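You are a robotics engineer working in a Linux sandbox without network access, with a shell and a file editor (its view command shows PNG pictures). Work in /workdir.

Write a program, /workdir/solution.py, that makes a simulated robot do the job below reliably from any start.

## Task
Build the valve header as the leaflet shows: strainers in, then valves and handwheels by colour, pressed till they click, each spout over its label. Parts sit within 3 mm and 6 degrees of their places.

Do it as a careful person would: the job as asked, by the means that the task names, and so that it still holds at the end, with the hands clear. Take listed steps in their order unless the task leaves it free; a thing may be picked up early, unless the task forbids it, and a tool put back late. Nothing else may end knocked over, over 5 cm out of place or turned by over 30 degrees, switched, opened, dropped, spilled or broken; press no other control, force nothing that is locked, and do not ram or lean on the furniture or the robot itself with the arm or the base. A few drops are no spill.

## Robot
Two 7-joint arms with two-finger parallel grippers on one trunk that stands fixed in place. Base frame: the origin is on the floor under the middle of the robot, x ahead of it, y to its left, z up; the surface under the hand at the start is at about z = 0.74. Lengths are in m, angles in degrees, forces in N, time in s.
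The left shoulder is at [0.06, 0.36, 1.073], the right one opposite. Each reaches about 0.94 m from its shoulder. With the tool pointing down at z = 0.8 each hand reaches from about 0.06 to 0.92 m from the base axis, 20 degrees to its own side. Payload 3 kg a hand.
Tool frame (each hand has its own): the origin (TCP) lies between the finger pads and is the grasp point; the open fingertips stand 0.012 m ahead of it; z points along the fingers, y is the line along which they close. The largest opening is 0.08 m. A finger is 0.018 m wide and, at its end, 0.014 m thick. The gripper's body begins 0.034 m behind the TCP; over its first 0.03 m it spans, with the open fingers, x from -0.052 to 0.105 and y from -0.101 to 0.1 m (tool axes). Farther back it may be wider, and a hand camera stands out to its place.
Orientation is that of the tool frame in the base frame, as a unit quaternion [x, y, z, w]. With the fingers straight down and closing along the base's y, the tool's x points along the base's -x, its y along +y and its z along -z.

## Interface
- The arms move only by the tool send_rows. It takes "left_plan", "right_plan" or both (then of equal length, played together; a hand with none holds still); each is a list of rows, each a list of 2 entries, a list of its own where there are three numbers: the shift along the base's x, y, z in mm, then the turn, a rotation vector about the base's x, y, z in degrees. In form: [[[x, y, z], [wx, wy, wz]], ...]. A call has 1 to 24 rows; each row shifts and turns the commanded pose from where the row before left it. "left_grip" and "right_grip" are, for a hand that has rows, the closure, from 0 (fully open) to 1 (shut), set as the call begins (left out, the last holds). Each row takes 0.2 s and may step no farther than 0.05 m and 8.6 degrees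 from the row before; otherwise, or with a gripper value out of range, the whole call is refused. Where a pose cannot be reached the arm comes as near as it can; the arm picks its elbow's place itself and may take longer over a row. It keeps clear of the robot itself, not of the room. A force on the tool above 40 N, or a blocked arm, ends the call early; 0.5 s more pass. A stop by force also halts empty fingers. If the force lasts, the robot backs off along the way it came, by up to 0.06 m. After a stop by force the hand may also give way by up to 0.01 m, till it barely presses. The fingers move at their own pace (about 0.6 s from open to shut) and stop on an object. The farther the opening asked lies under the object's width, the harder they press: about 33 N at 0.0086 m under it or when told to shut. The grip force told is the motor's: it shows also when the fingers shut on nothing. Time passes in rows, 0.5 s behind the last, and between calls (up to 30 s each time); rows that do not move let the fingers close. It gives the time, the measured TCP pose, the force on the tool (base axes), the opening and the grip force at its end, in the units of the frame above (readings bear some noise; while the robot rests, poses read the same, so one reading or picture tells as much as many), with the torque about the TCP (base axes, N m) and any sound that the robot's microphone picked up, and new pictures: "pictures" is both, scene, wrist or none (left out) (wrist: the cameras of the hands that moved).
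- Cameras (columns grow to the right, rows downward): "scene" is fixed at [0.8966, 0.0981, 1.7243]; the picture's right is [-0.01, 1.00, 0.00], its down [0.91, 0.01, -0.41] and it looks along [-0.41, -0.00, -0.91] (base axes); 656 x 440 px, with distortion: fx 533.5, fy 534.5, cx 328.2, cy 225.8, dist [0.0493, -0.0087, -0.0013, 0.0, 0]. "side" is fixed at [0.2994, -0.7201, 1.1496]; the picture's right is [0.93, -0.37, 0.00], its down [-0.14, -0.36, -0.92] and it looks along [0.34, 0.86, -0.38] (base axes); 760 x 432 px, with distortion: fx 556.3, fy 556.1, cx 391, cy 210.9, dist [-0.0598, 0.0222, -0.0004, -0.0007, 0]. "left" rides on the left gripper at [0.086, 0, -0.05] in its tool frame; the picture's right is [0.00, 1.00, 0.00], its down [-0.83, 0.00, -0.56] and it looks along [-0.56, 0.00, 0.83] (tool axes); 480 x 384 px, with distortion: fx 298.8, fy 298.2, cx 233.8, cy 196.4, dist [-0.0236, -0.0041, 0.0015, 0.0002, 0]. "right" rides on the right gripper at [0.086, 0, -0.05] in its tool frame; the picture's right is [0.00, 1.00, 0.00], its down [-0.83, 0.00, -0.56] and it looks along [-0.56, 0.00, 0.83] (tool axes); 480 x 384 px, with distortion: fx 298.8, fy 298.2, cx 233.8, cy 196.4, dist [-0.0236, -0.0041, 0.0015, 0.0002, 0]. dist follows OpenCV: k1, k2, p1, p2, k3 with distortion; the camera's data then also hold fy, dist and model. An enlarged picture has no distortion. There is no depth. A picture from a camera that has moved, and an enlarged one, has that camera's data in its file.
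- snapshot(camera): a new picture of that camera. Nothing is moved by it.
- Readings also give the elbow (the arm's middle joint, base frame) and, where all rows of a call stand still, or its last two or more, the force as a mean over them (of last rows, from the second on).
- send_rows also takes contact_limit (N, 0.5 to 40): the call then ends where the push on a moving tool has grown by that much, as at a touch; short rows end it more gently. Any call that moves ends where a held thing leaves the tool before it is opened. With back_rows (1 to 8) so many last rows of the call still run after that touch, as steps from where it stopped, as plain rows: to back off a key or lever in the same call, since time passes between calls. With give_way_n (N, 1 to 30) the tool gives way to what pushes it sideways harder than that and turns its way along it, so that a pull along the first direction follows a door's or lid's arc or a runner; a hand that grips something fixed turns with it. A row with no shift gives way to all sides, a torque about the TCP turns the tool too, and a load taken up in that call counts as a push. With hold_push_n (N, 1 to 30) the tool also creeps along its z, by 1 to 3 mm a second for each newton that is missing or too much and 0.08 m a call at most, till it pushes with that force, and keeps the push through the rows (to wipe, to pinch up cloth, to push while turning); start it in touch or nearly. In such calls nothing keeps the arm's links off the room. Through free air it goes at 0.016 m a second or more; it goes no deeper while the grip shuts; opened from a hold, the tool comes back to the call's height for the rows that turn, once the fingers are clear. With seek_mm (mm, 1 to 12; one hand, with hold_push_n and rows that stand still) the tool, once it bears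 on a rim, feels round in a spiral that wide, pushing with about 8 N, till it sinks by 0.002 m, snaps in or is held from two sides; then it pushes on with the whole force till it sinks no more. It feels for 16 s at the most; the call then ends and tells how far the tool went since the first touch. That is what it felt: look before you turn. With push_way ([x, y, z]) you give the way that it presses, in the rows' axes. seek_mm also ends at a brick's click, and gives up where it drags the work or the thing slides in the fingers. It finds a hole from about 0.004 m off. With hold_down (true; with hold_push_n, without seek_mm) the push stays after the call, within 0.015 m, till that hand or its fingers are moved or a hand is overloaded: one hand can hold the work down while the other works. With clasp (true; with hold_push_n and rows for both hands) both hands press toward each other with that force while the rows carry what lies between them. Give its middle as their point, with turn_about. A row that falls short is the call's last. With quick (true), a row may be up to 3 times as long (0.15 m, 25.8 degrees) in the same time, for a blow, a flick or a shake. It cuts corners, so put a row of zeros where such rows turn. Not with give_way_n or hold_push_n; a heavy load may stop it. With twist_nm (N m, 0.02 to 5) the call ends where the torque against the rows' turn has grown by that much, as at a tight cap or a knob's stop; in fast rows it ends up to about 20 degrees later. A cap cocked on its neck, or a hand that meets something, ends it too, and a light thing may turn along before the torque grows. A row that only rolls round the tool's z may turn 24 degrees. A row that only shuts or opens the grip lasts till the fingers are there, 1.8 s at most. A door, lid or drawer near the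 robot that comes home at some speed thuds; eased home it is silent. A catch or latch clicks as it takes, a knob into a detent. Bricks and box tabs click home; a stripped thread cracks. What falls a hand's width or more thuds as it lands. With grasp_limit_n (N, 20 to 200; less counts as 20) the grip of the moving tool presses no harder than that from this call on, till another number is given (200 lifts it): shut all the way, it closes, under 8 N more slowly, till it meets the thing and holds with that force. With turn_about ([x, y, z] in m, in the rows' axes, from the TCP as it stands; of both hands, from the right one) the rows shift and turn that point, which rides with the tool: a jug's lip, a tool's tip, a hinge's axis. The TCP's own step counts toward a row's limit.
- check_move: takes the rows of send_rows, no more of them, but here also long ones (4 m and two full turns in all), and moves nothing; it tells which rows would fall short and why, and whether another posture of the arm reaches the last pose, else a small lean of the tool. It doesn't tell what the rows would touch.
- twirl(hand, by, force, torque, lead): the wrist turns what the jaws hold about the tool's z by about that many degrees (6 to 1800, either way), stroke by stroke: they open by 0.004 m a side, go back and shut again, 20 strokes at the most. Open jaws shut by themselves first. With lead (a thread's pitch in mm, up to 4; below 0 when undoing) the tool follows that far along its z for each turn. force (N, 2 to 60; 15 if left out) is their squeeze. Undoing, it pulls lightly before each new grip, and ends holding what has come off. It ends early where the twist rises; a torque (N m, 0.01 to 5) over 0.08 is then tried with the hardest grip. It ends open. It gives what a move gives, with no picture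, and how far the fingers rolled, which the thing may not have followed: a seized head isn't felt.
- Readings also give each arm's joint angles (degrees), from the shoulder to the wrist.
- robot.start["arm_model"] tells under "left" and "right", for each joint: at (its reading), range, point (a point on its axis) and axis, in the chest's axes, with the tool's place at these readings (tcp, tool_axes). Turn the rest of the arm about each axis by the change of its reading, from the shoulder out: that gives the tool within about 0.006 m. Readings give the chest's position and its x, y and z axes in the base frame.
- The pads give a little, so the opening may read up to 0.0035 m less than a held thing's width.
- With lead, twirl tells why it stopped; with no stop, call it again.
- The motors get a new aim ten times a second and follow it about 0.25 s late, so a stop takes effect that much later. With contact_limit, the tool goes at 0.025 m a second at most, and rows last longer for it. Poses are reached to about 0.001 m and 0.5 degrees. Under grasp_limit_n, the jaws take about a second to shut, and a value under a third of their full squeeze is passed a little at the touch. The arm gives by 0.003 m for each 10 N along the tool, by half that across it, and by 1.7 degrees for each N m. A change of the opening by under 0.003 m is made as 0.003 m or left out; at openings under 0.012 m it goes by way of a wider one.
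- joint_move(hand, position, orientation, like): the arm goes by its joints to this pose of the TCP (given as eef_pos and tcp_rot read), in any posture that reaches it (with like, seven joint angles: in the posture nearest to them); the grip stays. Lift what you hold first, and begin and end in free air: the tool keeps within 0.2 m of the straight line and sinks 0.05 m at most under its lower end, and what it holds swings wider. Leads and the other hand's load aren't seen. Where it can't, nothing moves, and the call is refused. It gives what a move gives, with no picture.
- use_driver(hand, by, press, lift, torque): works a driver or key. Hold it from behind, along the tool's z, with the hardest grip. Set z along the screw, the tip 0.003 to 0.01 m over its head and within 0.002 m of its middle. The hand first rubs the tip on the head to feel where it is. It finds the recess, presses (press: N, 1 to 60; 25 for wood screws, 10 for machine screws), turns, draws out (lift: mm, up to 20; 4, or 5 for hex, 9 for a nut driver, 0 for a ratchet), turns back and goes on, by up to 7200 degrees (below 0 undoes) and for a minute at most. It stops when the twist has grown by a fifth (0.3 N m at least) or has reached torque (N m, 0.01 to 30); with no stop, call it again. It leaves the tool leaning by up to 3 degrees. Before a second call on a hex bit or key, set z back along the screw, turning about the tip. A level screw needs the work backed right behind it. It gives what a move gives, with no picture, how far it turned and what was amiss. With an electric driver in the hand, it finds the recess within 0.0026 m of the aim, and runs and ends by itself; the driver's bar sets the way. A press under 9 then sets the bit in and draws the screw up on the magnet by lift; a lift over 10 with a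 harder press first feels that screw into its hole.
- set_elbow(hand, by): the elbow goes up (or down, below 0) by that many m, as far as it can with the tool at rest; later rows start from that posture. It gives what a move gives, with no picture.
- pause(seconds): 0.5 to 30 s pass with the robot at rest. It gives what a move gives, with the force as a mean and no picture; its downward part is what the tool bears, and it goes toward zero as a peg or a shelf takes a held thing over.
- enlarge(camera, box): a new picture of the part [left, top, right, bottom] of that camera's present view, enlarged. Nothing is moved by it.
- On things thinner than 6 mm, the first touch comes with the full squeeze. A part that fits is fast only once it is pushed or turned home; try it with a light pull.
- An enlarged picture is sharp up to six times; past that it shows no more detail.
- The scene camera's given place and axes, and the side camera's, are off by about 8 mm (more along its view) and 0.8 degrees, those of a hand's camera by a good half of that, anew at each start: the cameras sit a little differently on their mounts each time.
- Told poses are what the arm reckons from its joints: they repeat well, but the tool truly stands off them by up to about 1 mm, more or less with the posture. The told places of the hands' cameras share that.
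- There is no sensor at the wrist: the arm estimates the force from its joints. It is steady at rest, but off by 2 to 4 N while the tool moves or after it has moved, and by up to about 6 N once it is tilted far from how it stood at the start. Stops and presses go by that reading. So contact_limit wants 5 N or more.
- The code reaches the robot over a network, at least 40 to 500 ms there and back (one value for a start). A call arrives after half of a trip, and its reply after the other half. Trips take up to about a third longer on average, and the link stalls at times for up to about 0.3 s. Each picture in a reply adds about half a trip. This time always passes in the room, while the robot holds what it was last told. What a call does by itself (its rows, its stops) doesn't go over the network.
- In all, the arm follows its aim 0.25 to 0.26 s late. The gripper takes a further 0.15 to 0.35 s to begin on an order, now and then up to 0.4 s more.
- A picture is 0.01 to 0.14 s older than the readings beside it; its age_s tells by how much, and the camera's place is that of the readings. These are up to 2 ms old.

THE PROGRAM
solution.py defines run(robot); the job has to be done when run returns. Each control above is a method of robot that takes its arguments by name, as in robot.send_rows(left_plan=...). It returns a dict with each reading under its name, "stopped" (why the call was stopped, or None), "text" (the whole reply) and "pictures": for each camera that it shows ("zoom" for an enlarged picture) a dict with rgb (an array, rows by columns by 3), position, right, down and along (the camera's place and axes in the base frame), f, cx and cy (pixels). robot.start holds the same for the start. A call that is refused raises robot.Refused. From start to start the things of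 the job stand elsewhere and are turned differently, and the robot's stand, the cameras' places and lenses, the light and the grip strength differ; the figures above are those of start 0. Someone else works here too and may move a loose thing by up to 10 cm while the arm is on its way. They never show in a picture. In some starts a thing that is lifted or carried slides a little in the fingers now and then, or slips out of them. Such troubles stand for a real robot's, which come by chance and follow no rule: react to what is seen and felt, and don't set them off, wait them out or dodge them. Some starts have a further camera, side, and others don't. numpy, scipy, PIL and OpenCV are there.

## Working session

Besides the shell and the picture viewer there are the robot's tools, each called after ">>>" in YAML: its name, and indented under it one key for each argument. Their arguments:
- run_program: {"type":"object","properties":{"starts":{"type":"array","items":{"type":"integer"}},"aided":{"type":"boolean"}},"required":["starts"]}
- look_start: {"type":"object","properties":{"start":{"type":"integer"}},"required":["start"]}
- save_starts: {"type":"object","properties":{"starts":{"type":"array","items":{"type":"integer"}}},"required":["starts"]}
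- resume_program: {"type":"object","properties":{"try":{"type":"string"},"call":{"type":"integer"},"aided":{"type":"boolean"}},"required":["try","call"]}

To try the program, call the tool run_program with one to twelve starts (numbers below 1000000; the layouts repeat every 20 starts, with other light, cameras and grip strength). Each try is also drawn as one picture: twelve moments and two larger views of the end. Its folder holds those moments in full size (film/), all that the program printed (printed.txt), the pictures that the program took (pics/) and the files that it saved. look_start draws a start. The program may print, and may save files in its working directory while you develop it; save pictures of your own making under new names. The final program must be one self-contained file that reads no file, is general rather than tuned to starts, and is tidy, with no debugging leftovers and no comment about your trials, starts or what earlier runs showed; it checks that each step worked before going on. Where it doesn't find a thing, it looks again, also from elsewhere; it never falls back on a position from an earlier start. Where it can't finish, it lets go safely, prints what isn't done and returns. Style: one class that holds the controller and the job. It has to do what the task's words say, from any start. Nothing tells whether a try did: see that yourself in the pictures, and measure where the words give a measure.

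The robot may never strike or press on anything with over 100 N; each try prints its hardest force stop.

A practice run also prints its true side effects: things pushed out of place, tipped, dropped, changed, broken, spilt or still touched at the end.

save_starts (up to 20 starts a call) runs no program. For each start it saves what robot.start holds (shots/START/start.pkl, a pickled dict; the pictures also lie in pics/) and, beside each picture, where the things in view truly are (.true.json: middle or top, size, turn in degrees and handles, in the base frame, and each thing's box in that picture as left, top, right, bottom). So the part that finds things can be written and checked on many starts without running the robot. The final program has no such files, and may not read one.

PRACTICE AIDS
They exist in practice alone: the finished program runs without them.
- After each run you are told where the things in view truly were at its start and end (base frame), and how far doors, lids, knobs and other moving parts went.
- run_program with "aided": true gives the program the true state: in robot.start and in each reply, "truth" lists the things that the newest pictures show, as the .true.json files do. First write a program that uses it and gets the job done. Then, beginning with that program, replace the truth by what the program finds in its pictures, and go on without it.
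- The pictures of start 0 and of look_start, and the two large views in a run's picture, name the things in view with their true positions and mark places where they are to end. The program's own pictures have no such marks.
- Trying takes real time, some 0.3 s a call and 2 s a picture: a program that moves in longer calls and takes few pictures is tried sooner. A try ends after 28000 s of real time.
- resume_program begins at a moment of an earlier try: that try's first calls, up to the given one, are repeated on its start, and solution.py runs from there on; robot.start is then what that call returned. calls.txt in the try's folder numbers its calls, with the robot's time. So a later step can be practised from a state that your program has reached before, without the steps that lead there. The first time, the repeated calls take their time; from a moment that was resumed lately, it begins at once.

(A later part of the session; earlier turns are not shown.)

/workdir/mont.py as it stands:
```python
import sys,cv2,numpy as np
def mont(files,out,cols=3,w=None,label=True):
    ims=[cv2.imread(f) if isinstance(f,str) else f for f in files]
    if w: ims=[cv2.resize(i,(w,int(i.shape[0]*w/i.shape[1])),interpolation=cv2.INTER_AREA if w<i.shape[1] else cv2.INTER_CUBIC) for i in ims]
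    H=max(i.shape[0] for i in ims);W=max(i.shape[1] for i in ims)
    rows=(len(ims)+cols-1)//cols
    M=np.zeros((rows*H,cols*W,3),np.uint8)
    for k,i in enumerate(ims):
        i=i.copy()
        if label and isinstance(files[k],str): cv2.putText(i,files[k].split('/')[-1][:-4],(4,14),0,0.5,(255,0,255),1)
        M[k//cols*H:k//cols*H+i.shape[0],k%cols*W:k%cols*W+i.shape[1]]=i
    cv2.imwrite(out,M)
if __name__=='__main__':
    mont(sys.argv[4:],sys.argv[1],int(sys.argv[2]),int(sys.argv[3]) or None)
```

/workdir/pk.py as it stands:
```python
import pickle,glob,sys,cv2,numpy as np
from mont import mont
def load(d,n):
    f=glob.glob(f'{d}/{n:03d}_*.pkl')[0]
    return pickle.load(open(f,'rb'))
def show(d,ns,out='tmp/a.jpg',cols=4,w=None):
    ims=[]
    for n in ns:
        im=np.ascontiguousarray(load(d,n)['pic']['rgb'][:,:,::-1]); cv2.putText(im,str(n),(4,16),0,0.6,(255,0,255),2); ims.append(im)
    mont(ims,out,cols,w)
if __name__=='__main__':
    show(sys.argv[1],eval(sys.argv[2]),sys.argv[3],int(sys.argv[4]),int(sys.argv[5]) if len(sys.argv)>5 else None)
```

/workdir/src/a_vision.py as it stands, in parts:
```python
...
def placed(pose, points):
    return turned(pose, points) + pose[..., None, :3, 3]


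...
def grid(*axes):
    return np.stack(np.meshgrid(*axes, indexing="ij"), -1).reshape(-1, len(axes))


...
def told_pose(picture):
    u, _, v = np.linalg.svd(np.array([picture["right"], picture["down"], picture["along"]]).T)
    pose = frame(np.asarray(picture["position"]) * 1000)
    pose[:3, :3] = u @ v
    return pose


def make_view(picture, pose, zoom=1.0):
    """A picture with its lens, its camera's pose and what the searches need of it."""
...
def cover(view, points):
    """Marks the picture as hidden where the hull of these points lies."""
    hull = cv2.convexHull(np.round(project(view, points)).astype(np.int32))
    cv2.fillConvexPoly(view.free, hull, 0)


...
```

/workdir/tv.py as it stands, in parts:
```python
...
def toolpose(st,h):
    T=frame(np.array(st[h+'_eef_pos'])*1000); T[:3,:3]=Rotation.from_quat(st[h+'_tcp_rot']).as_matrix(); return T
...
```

```bash
cd /workdir && python3 - <<'E'
import json,glob,pickle
for i in range(20):
    T={}
    for f in glob.glob(f'shots/{i}/pics/*.true.json'):
        for t in json.load(open(f))['things']: T[t['name']]=t
    g=lambda n:(f"{T[n]['centre'][0]:.3f},{T[n]['centre'][1]:+.3f},{T[n]['yaw']+90:+.0f}" if n in T else '-')
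    print(i,'hdr',g('copper header'),'vt',g('valve tray'),'wt',g('handwheel tray'),'leaf',g('header leaflet'), [k for k in T if not any(w in k for w in('header','tray','valve','handwheel','strainer'))])
E
ls runs; cat runs/006_start0/calls.txt | cut -c1-150 | tail -60; cat runs/006_start0/printed.txt | cut -c1-200 | tail -50
```

```text
0 hdr 0.608,+0.078,-3 vt 0.615,+0.385,+0 wt 0.615,-0.225,+0 leaf 0.839,+0.095,-1 []
1 hdr 0.617,+0.092,-3 vt 0.615,+0.385,+0 wt 0.615,-0.225,+0 leaf 0.830,+0.048,-2 []
2 hdr 0.617,+0.133,+5 vt 0.615,+0.435,+0 wt 0.615,-0.175,+0 leaf 0.836,+0.120,-2 []
3 hdr 0.612,+0.080,+15 vt 0.615,+0.385,+0 wt 0.615,-0.225,+0 leaf 0.830,+0.089,-1 []
4 hdr 0.709,-0.011,-4 vt 0.715,+0.285,+0 wt 0.715,-0.325,+0 leaf - []
5 hdr 0.668,+0.022,-1 vt 0.665,+0.335,+0 wt 0.665,-0.275,+0 leaf - []
6 hdr 0.614,+0.137,-2 vt 0.615,+0.435,+0 wt 0.615,-0.175,+0 leaf 0.843,+0.162,-1 []
7 hdr 0.658,+0.025,+0 vt 0.665,+0.335,+0 wt 0.665,-0.275,+0 leaf 0.883,+0.005,-1 []
8 hdr 0.659,+0.025,-5 vt 0.665,+0.335,+0 wt 0.662,-0.273,+6 leaf 0.894,+0.019,+0 []
9 hdr 0.621,-0.010,+5 vt 0.615,+0.285,+0 wt 0.615,-0.325,+0 leaf 0.824,-0.052,+0 []
10 hdr 0.672,+0.030,-5 vt 0.665,+0.335,+0 wt 0.665,-0.275,+0 leaf 0.882,+0.005,+1 []
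11 hdr 0.663,+0.168,+7 vt 0.665,+0.485,+0 wt 0.664,-0.128,-3 leaf - []
12 hdr 0.608,+0.076,-4 vt 0.615,+0.385,+0 wt 0.615,-0.225,+0 leaf 0.838,+0.094,+2 []
13 hdr 0.705,-0.010,-2 vt 0.715,+0.285,+0 wt 0.715,-0.325,+0 leaf 0.942,-0.020,+0 []
14 hdr 0.617,+0.080,-12 vt 0.615,+0.385,+0 wt 0.615,-0.223,-5 leaf 0.832,+0.089,+0 []
15 hdr 0.707,+0.172,-11 vt 0.715,+0.485,+0 wt 0.715,-0.125,+0 leaf - []
16 hdr 0.670,+0.076,-3 vt 0.665,+0.385,+0 wt 0.665,-0.225,+0 leaf 0.887,+0.088,+0 []
17 hdr 0.721,-0.029,-5 vt 0.715,+0.285,+0 wt 0.715,-0.325,+0 leaf - []
18 hdr 0.668,-0.020,+9 vt 0.665,+0.285,+0 wt 0.662,-0.320,-2 leaf 0.886,-0.015,-1 []
19 hdr 0.675,+0.035,+7 vt 0.665,+0.335,+0 wt 0.657,-0.275,-8 leaf - []
002_start11
003_start0
004_start0
005_start0
006_start0
42 44.0 s enlarge
43 46.7 s send_rows
44 47.5 s send_rows
45 48.3 s send_rows
46 48.4 s snapshot
47 48.6 s enlarge
48 48.8 s enlarge
49 50.6 s send_rows
50 51.6 s send_rows
51 52.6 s send_rows
52 53.7 s send_rows
53 54.7 s send_rows
54 55.7 s send_rows
55 56.7 s send_rows
56 57.7 s send_rows
57 58.8 s send_rows
58 59.8 s send_rows
59 60.8 s send_rows
60 61.8 s send_rows
61 62.9 s send_rows
62 63.9 s send_rows
63 64.9 s send_rows
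64 65.9 s send_rows
65 67.0 s send_rows
66 67.1 s enlarge
67 67.2 s snapshot
68 69.7 s send_rows
69 71.1 s send_rows
70 71.3 s snapshot
71 74.4 s send_rows
72 74.5 s snapshot
73 76.2 s send_rows
74 77.8 s send_rows
75 78.6 s send_rows
76 79.5 s send_rows
77 81.4 s send_rows
78 85.2 s send_rows
79 85.3 s snapshot
80 85.5 s enlarge
81 87.0 s send_rows
82 87.8 s send_rows
83 88.6 s send_rows
84 88.7 s snapshot
85 88.9 s enlarge
86 89.0 s enlarge
87 90.1 s send_rows
88 91.2 s send_rows
89 92.2 s send_rows
90 93.2 s send_rows
91 94.2 s send_rows
92 95.2 s send_rows
93 96.3 s send_rows
94 97.3 s send_rows
95 98.3 s send_rows
96 99.3 s send_rows
97 99.4 s enlarge
98 101.8 s send_rows
99 102.8 s send_rows
100 102.9 s snapshot
101 103.1 s enlarge
go 37.9 p=580.0 334.9 790.3 rv=0.0 0.1 -0.1 F=1.0 1.5 1.1 w=64.0 ff=0 
grip0 39.6 p=579.9 334.6 790.5 rv=0.1 0.1 0.3 F=-0.4 1.3 3.8 w=36.0 ff=33 
go 43.8 p=579.8 333.7 898.6 rv=0.0 -0.1 -0.2 F=0.1 1.5 -2.5 w=36.0 ff=33 
go 46.7 p=624.5 -42.4 884.5 rv=-0.1 0.0 -2.4 F=0.3 0.6 -1.7 w=36.0 ff=33 
  fine 47.5 p=623.0 -44.1 885.6 rv=-0.1 -0.1 -2.9 F=0.8 1.4 -1.3 w=36.0 ff=33 
  fine 48.3 p=623.1 -42.9 884.8 rv=-0.1 0.0 -2.9 F=0.7 1.6 -0.8 w=36.0 ff=33 
rows 50.6 p=623.4 -42.6 866.4 rv=-0.1 -0.1 -2.9 F=1.2 1.6 -1.5 w=36.0 ff=33 
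rows 51.6 p=623.2 -42.4 863.7 rv=-0.1 0.0 -2.9 F=0.7 1.2 -2.5 w=36.0 ff=34 
rows 52.6 p=623.2 -42.2 860.3 rv=-0.1 0.0 -2.9 F=0.3 -0.4 -2.3 w=36.0 ff=33 
rows 53.7 p=622.9 -42.2 857.0 rv=-0.1 0.0 -2.9 F=-1.0 -0.3 -2.2 w=36.0 ff=33 
rows 54.7 p=623.1 -42.3 854.6 rv=-0.2 0.0 -2.9 F=-1.5 -0.1 -1.7 w=36.0 ff=33 
rows 55.7 p=622.7 -42.7 852.4 rv=-0.1 0.2 -2.9 F=-4.5 1.0 0.9 w=36.0 ff=33 
rows 56.7 p=622.9 -42.8 851.7 rv=-0.1 0.1 -2.9 F=-3.3 1.2 3.2 w=36.0 ff=32 
rows 57.7 p=623.0 -43.0 849.1 rv=-0.1 0.1 -2.9 F=-3.5 1.5 4.6 w=36.0 ff=33 
rows 58.8 p=622.7 -42.8 846.1 rv=-0.1 0.1 -2.9 F=-4.0 2.1 5.1 w=36.0 ff=34 
rows 59.8 p=623.0 -42.8 845.0 rv=-0.1 0.1 -2.9 F=-5.3 3.0 9.3 w=36.0 ff=33 
rows 60.8 p=623.5 -42.9 844.2 rv=-0.1 0.1 -2.9 F=-5.1 3.6 13.4 w=36.0 ff=33 
rows 61.8 p=624.2 -43.1 843.4 rv=-0.2 -0.1 -2.9 F=-4.3 1.9 16.0 w=36.0 ff=33 
rows 62.9 p=625.2 -43.1 842.5 rv=-0.3 -0.1 -2.9 F=-4.8 2.9 20.3 w=36.0 ff=34 
rows 63.9 p=625.2 -43.1 842.4 rv=-0.3 -0.3 -2.9 F=-5.1 3.7 24.2 w=36.0 ff=33 
rows 64.9 p=625.1 -43.1 839.7 rv=-0.2 -0.5 -2.9 F=-6.2 4.9 24.6 w=36.0 ff=33 
rows 65.9 p=625.1 -43.4 836.5 rv=-0.2 -0.5 -2.9 F=-6.8 5.3 24.3 w=36.0 ff=33 heard: snap {'heard': 'snap'}
rows 67.0 p=625.0 -43.3 835.4 rv=-0.2 -0.5 -2.9 F=-8.0 6.6 28.2 w=36.0 ff=33 
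[{'name': 'green push-fit valve', 'centre': [0.616, -0.042, 0.827], 'size': [0.037, 0.052, 0.072], 'yaw': -93.0, 'tilt': 4, 'foot_top_z': [0.789, 0.864]}]
grip0.06 69.7 p=625.0 -43.3 835.4 rv=-0.2 -0.6 -2.9 F=-1.2 0.4 1.0 w=60.0 ff=0 
go 71.1 p=621.8 -42.4 903.2 rv=0.2 0.7 -3.0 F=0.9 1.3 -0.2 w=60.0 ff=0 
go 74.4 p=549.1 400.3 949.5 rv=0.0 -0.3 -0.1 F=1.1 -0.8 0.8 w=60.0 ff=0 
{'name': 'green handwheel', 'centre': [0.557, -0.18, 0.753], 'size': [0.039, 0.039, 0.017], 'yaw': -90.0, 'tilt': 0, 'foot_top_z': [0.745, 0.762]}
go 76.2 p=557.2 -179.7 880.0 rv=-0.1 0.1 -0.3 F=-0.1 -0.9 -0.8 w=63.9 ff=0 
go 77.8 p=557.5 -180.2 774.2 rv=0.0 0.0 0.2 F=-0.1 -1.1 3.1 w=63.9 ff=0 stops so far: 1, the hardest at 76 N stopped in row 4 (right hand): the force on the tool passed its limit at 76 N (the readings
  fine 78.6 p=558.3 -179.7 772.9 rv=-1.7 -0.1 -0.3 F=-6.7 -2.3 33.2 w=64.2 ff=2 stops so far: 1, the hardest at 76 N {'stops so far': '1, the hardest at 76 N'}
  fine 79.5 p=559.8 -179.5 772.9 rv=-2.5 -0.1 -0.5 F=-0.8 0.7 4.3 w=63.8 ff=0 stops so far: 2, the hardest at 76 N stopped in row 1 (right hand): the force on the tool passed its limit at 50 N (the re
grip0 81.4 p=559.7 -179.5 774.3 rv=-1.7 -0.1 -0.5 F=0.2 -0.9 6.8 w=0.0 ff=25 stops so far: 2, the hardest at 76 N {'stops so far': '2, the hardest at 76 N'}
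go 85.2 p=556.7 -179.9 898.7 rv=-0.3 0.2 0.0 F=0.4 0.6 0.1 w=0.0 ff=26 stops so far: 2, the hardest at 76 N {'stops so far': '2, the hardest at 76 N'}
go 87.0 p=622.8 -42.9 888.4 rv=0.2 -0.1 -2.5 F=-0.2 -1.3 0.5 w=0.0 ff=26 stops so far: 2, the hardest at 76 N {'stops so far': '2, the hardest at 76 N'}
  fine 87.8 p=623.8 -42.9 887.2 rv=-0.1 -0.2 -3.0 F=-0.6 -0.2 1.2 w=0.0 ff=26 stops so far: 2, the hardest at 76 N {'stops so far': '2, the hardest at 76 N'}
  fine 88.6 p=622.8 -42.9 888.1 rv=-0.1 -0.2 -3.0 F=-0.6 -1.1 0.9 w=0.0 ff=26 stops so far: 2, the hardest at 76 N {'stops so far': '2, the hardest at 76 N'}
rows 90.1 p=622.9 -43.0 885.6 rv=-0.1 -0.2 -3.0 F=0.4 -0.6 1.4 w=0.0 ff=26 stops so far: 2, the hardest at 76 N {'stops so far': '2, the hardest at 76 N'}
rows 91.2 p=622.7 -43.0 882.2 rv=-0.1 -0.2 -3.0 F=-1.7 -1.5 0.1 w=0.0 ff=26 stops so far: 2, the hardest at 76 N {'stops so far': '2, the hardest at 76 N'}
rows 92.2 p=622.7 -42.8 878.9 rv=-0.1 -0.2 -3.0 F=-1.7 -0.4 2.0 w=0.0 ff=26 stops so far: 2, the hardest at 76 N {'stops so far': '2, the hardest at 76 N'}
rows 93.2 p=622.6 -43.0 876.6 rv=-0.1 -0.2 -3.0 F=-1.4 -1.1 1.1 w=0.0 ff=26 stops so far: 2, the hardest at 76 N {'stops so far': '2, the hardest at 76 N'}
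rows 94.2 p=622.9 -42.8 874.6 rv=-0.1 -0.2 -3.0 F=0.5 -1.0 1.9 w=0.0 ff=26 stops so far: 2, the hardest at 76 N {'stops so far': '2, the hardest at 76 N'}
rows 95.2 p=623.2 -42.7 874.5 rv=0.0 0.1 -3.0 F=-2.4 -1.7 9.1 w=0.0 ff=26 stops so far: 2, the hardest at 76 N {'stops so far': '2, the hardest at 76 N'}
rows 96.3 p=623.5 -42.5 874.3 rv=0.0 0.0 -2.9 F=-4.8 -0.8 13.8 w=0.0 ff=26 stops so far: 2, the hardest at 76 N {'stops so far': '2, the hardest at 76 N'}
rows 97.3 p=623.4 -42.4 874.2 rv=0.1 -0.1 -3.0 F=-4.4 -1.7 19.2 w=0.0 ff=26 stops so far: 2, the hardest at 76 N {'stops so far': '2, the hardest at 76 N'}
rows 98.3 p=623.4 -42.4 874.2 rv=0.1 -0.2 -3.0 F=-6.8 -3.1 24.9 w=0.0 ff=26 stops so far: 2, the hardest at 76 N {'stops so far': '2, the hardest at 76 N'}
rows 99.3 p=623.4 -42.2 874.1 rv=0.2 -0.3 -3.0 F=-9.2 -4.4 30.7 w=0.0 ff=25 stops so far: 2, the hardest at 76 N {'stops so far': '2, the hardest at 76 N'}
[{'name': 'green handwheel', 'centre': [0.554, -0.197, 0.753], 'size': [0.039, 0.039, 0.017], 'yaw': -91.0, 'tilt': 0, 'foot_top_z': [0.745, 0.762]}]
grip0.06 101.8 p=624.4 -42.3 874.4 rv=0.1 -0.3 -3.0 F=0.1 -1.8 0.2 w=60.4 ff=0 stops so far: 2, the hardest at 76 N {'stops so far': '2, the hardest at 76 N'}
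go 102.8 p=622.1 -44.1 903.5 rv=0.1 0.7 -2.5 F=0.2 -0.3 -0.6 w=60.4 ff=0 stops so far: 2, the hardest at 76 N {'stops so far': '2, the hardest at 76 N'}
```

View /workdir/start0/pics/000_scene.png

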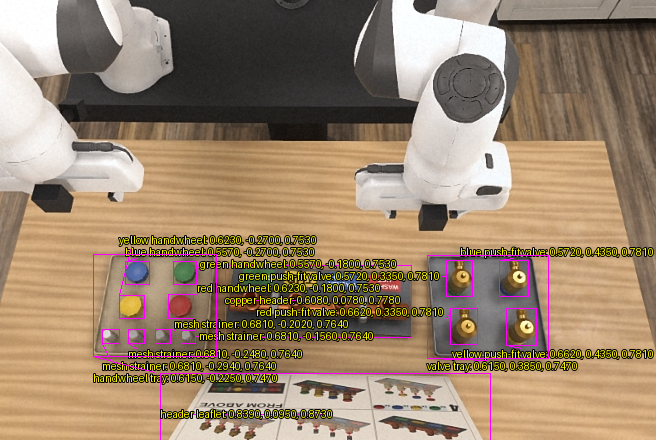

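```bash
cd /workdir && ls runs/003_start0/*.pkl runs/004_start0/*.pkl runs/006_start0/*.pkl | xargs -n1 basename | tr '\n' ' '; python3 - <<'E'
from pk import *
ims=[]
for d,n in [('003',4),('003',10),('003',16),('003',19),('003',21),('003',25),('004',2),('004',4),('004',19),('006',4),('006',8),('006',9)]:
    L=load(f'runs/{d}_start0',n); im=np.ascontiguousarray(L['pic']['rgb'][:,:,::-1]); c=L['cam']
    cv2.putText(im,f"{d}/{n} {c} {L['st'].get(c+'_eef_pos')}",(4,16),0,0.5,(255,0,255),1); ims.append(im)
mont(ims,'tmp/a.jpg',4,420)
E
```

```text
000_side.pkl 001_side.pkl 002_side.pkl 003_side.pkl 004_right.pkl 005_zright.pkl 006_right.pkl 007_zright.pkl 008_right.pkl 009_zright.pkl 010_right.pkl 011_zright.pkl 012_right.pkl 013_zright.pkl 014_right.pkl 015_zright.pkl 016_right.pkl 017_right.pkl 018_zright.pkl 019_right.pkl 020_zright.pkl 021_left.pkl 022_left.pkl 023_zleft.pkl 024_left.pkl 025_zleft.pkl 026_left.pkl 027_left.pkl 000_right.pkl 001_right.pkl 002_right.pkl 003_zright.pkl 004_right.pkl 005_zright.pkl 006_zside.pkl 007_zside.pkl 008_right.pkl 009_zside.pkl 010_left.pkl 011_left.pkl 012_left.pkl 013_zleft.pkl 014_left.pkl 015_zleft.pkl 016_zside.pkl 017_zside.pkl 018_left.pkl 019_right.pkl 020_right.pkl 021_right.pkl 022_zright.pkl 023_right.pkl 024_zright.pkl 025_zside.pkl 026_zside.pkl 027_right.pkl 028_zside.pkl 000_side.pkl 001_side.pkl 002_left.pkl 003_zleft.pkl 004_left.pkl 005_zleft.pkl 006_zside.pkl 007_zside.pkl 008_left.pkl 009_left.pkl 010_side.pkl 011_right.pkl 012_zright.pkl 013_right.pkl 014_zright.pkl 015_zside.pkl 016_zside.pkl 017_right.pkl 018_zside.pkl 
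```

View /workdir/tmp/a.jpg

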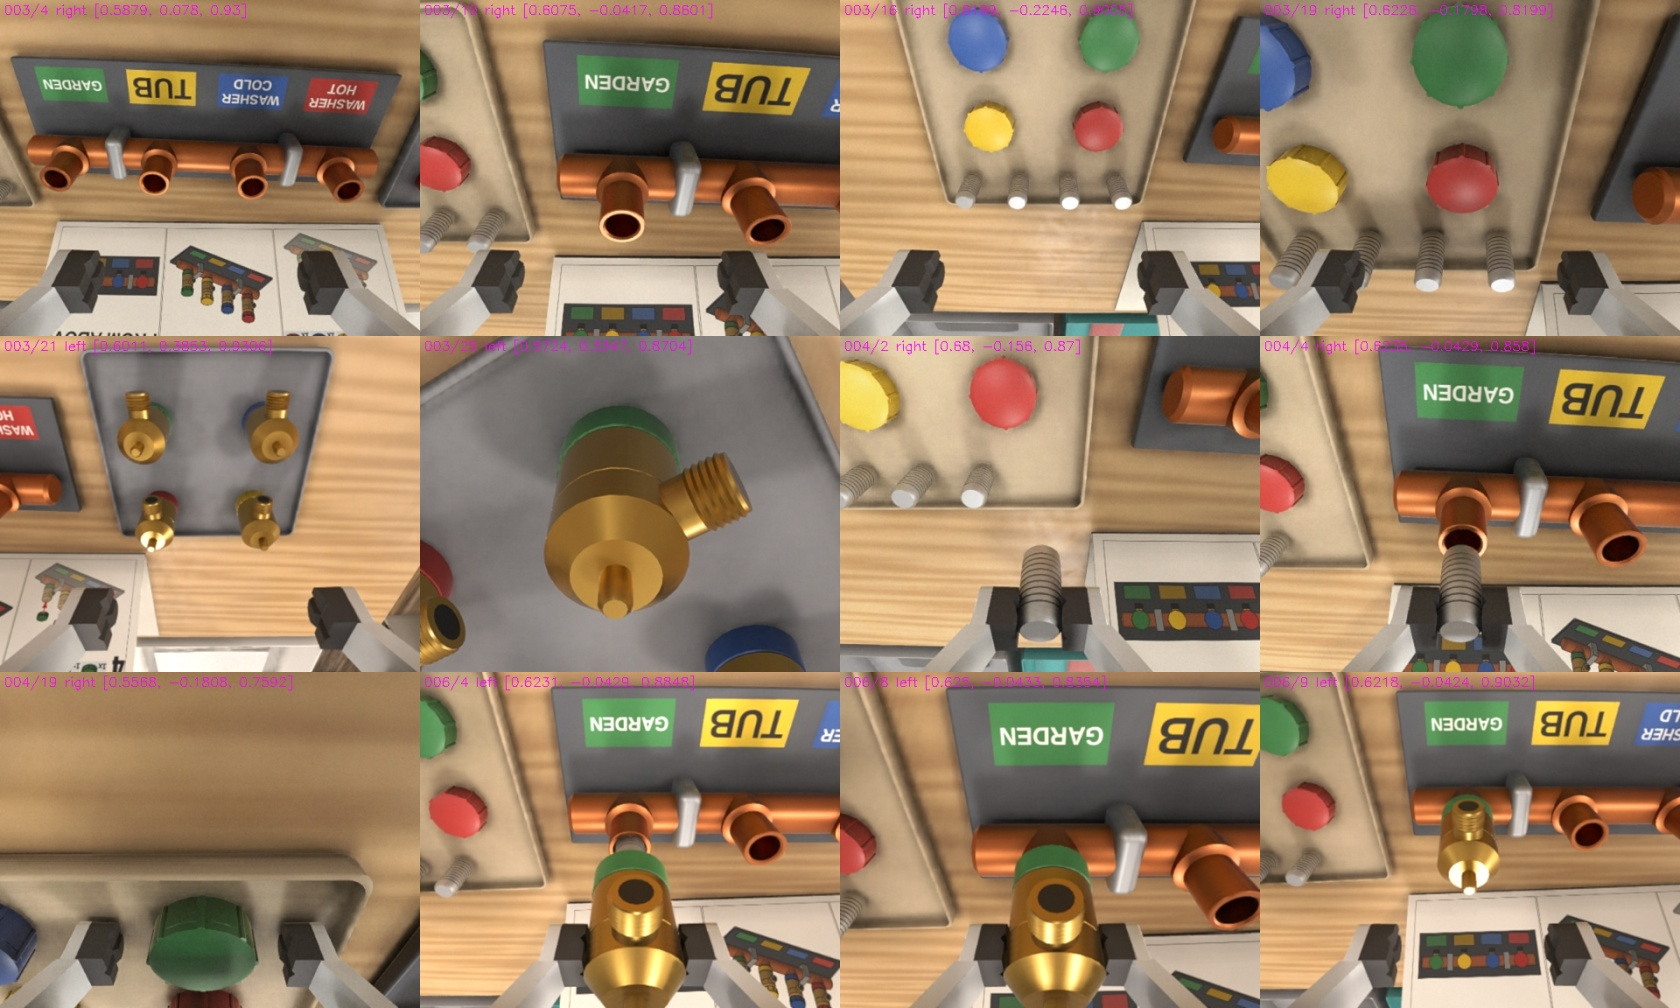

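```bash
cd /workdir && cat > tmp/t1.py <<'E'
import sys; sys.path.insert(0,'.'); 
from tv import *
from pk import load
def finger_points(opening,side):
    pad=grid((-10,10),(opening/2-2,opening/2+13),(-8,13))
    root=grid((-13,13),(opening/2+2,opening/2+30),(-30,))
    return np.vstack([pad,root])*(1,side,1)
ims=[]
for d,n in [('003',4),('003',21),('004',2),('004',19),('006',4),('006',9)]:
    L=load(f'runs/{d}_start0',n); c=L['cam']; v=make_view(L['pic'],told_pose(L['pic'])); T=toolpose(L['st'],c); w=L['st'][c+'_grip_width']*1000
    for s in(-1,1): cover(v,placed(T,finger_points(w,s)))
    im=np.ascontiguousarray(L['pic']['rgb'][:,:,::-1]); im[v.free==0,1]//=2
    ims.append(im)
mont(ims,'tmp/a.jpg',3)
print(load('runs/006_start0',5)['pic'].keys(), {k:v for k,v in load('runs/006_start0',5)['pic'].items() if k!='rgb'}, load('runs/006_start0',5)['pic']['rgb'].shape)
print({k:v for k,v in load('runs/006_start0',4)['pic'].items() if k!='rgb'})
print(load('runs/006_start0',4)['st'].keys())
E
python3 tmp/t1.py; grep -h "left the\|stopped" runs/00[45]_start0/printed.txt | cut -c1-400 | head; ls runs/006_start0/pics | head -5; cat runs/006_start0/pics/$(ls runs/006_start0/pics | grep json | sed -n 5p) | head -30
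```

```text
dict_keys(['position', 'right', 'down', 'along', 'f', 'cx', 'cy', 'age_s', 'rgb']) {'position': array([ 0.54, -0.04,  0.94]), 'right': array([ 0.05,  1.  , -0.  ]), 'down': array([ 0.83, -0.04,  0.56]), 'along': array([ 0.56, -0.03, -0.83]), 'f': 591.2, 'cx': 241.6, 'cy': 58.5, 'age_s': 0.038} (384, 480, 3)
{'position': array([ 0.54, -0.04,  0.94]), 'right': array([ 0.05,  1.  , -0.  ]), 'down': array([ 0.83, -0.04,  0.56]), 'along': array([ 0.56, -0.03, -0.83]), 'f': 298.8, 'cx': 233.8, 'cy': 196.4, 'fy': 298.2, 'dist': array([-0.02, -0.  ,  0.  ,  0.  ,  0.  ]), 'model': 'radial', 'age_s': 0.045}
dict_keys(['stopped', 'text', 'time', 'left_eef_pos', 'left_tcp_rot', 'left_contact_force', 'left_moment', 'left_grip_width', 'left_finger_force', 'left_joint angles', 'left_elbow', 'right_eef_pos', 'right_tcp_rot', 'right_contact_force', 'right_moment', 'right_grip_width', 'right_finger_force', 'right_joint angles', 'right_elbow', "right joints allow a turn about the tool's z of", 'chest position', 'chest axes', 'taken', 'left_mean force', 'right_mean force', "left joints allow a turn about the tool's z of", '1.97 times; it has an f, cx and cy of its own'])
rows t=27.5 p=[ 0.6234 -0.043   0.8405] rv=[ 0.11 -0.23 -0.11] F=[-0.8, -1.2, 0.6] M=[0.18, -0.01, 0.01] w=0.0 ff=1.4 stop=stopped in row 11 (right hand): the force on the tool changed by as much as was asked; the commanded pose now lies on the row's line, as far along as the tool got ["stopped in row 11 (right hand): the force on the tool changed by as much as was asked; the commanded pose now li
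go aim=[0.5795 0.335  0.9   ] t=37.6 p=[0.579  0.3356 0.9004] rv=[ 0.   -0.23 -0.23] F=[0.5, 0.4, 1.7] M=[-0.01, 0.09, -0.05] w=0.0 ff=25.6 stop=stopped in row 3 (left hand): the held thing left the tool; the commanded pose is now the measured one ['stopped in row 3 (left hand): the held thing left the tool; the commanded pose is now the measured one']
go aim=[ 0.557 -0.18   0.9  ] t=75.4 p=[ 0.5571 -0.1807  0.868 ] rv=[ 0.23 -0.11  0.11] F=[-1.8, 0.1, 0.6] M=[0.11, -0.06, 0.02] w=0.0206 ff=0.1 stop=stopped in row 4 (right hand): the held thing left the tool; the commanded pose is now the measured one ['stopped in row 4 (right hand): the held thing left the tool; the commanded pose is now the measured one']
040_side.json
040_side.png
043_side.json
043_side.png
050_left.json
{"position": [0.5366, -0.0382, 0.9358], "right": [0.0495, 0.9988, -0.0023], "down": [0.8255, -0.0396, 0.563], "along": [0.5622, -0.0297, -0.8265], "f": 298.8, "cx": 233.8, "cy": 196.4, "fy": 298.2, "dist": [-0.0236, -0.0041, 0.0015, 0.0002, 0], "model": "radial", "age_s": 0.045}
```

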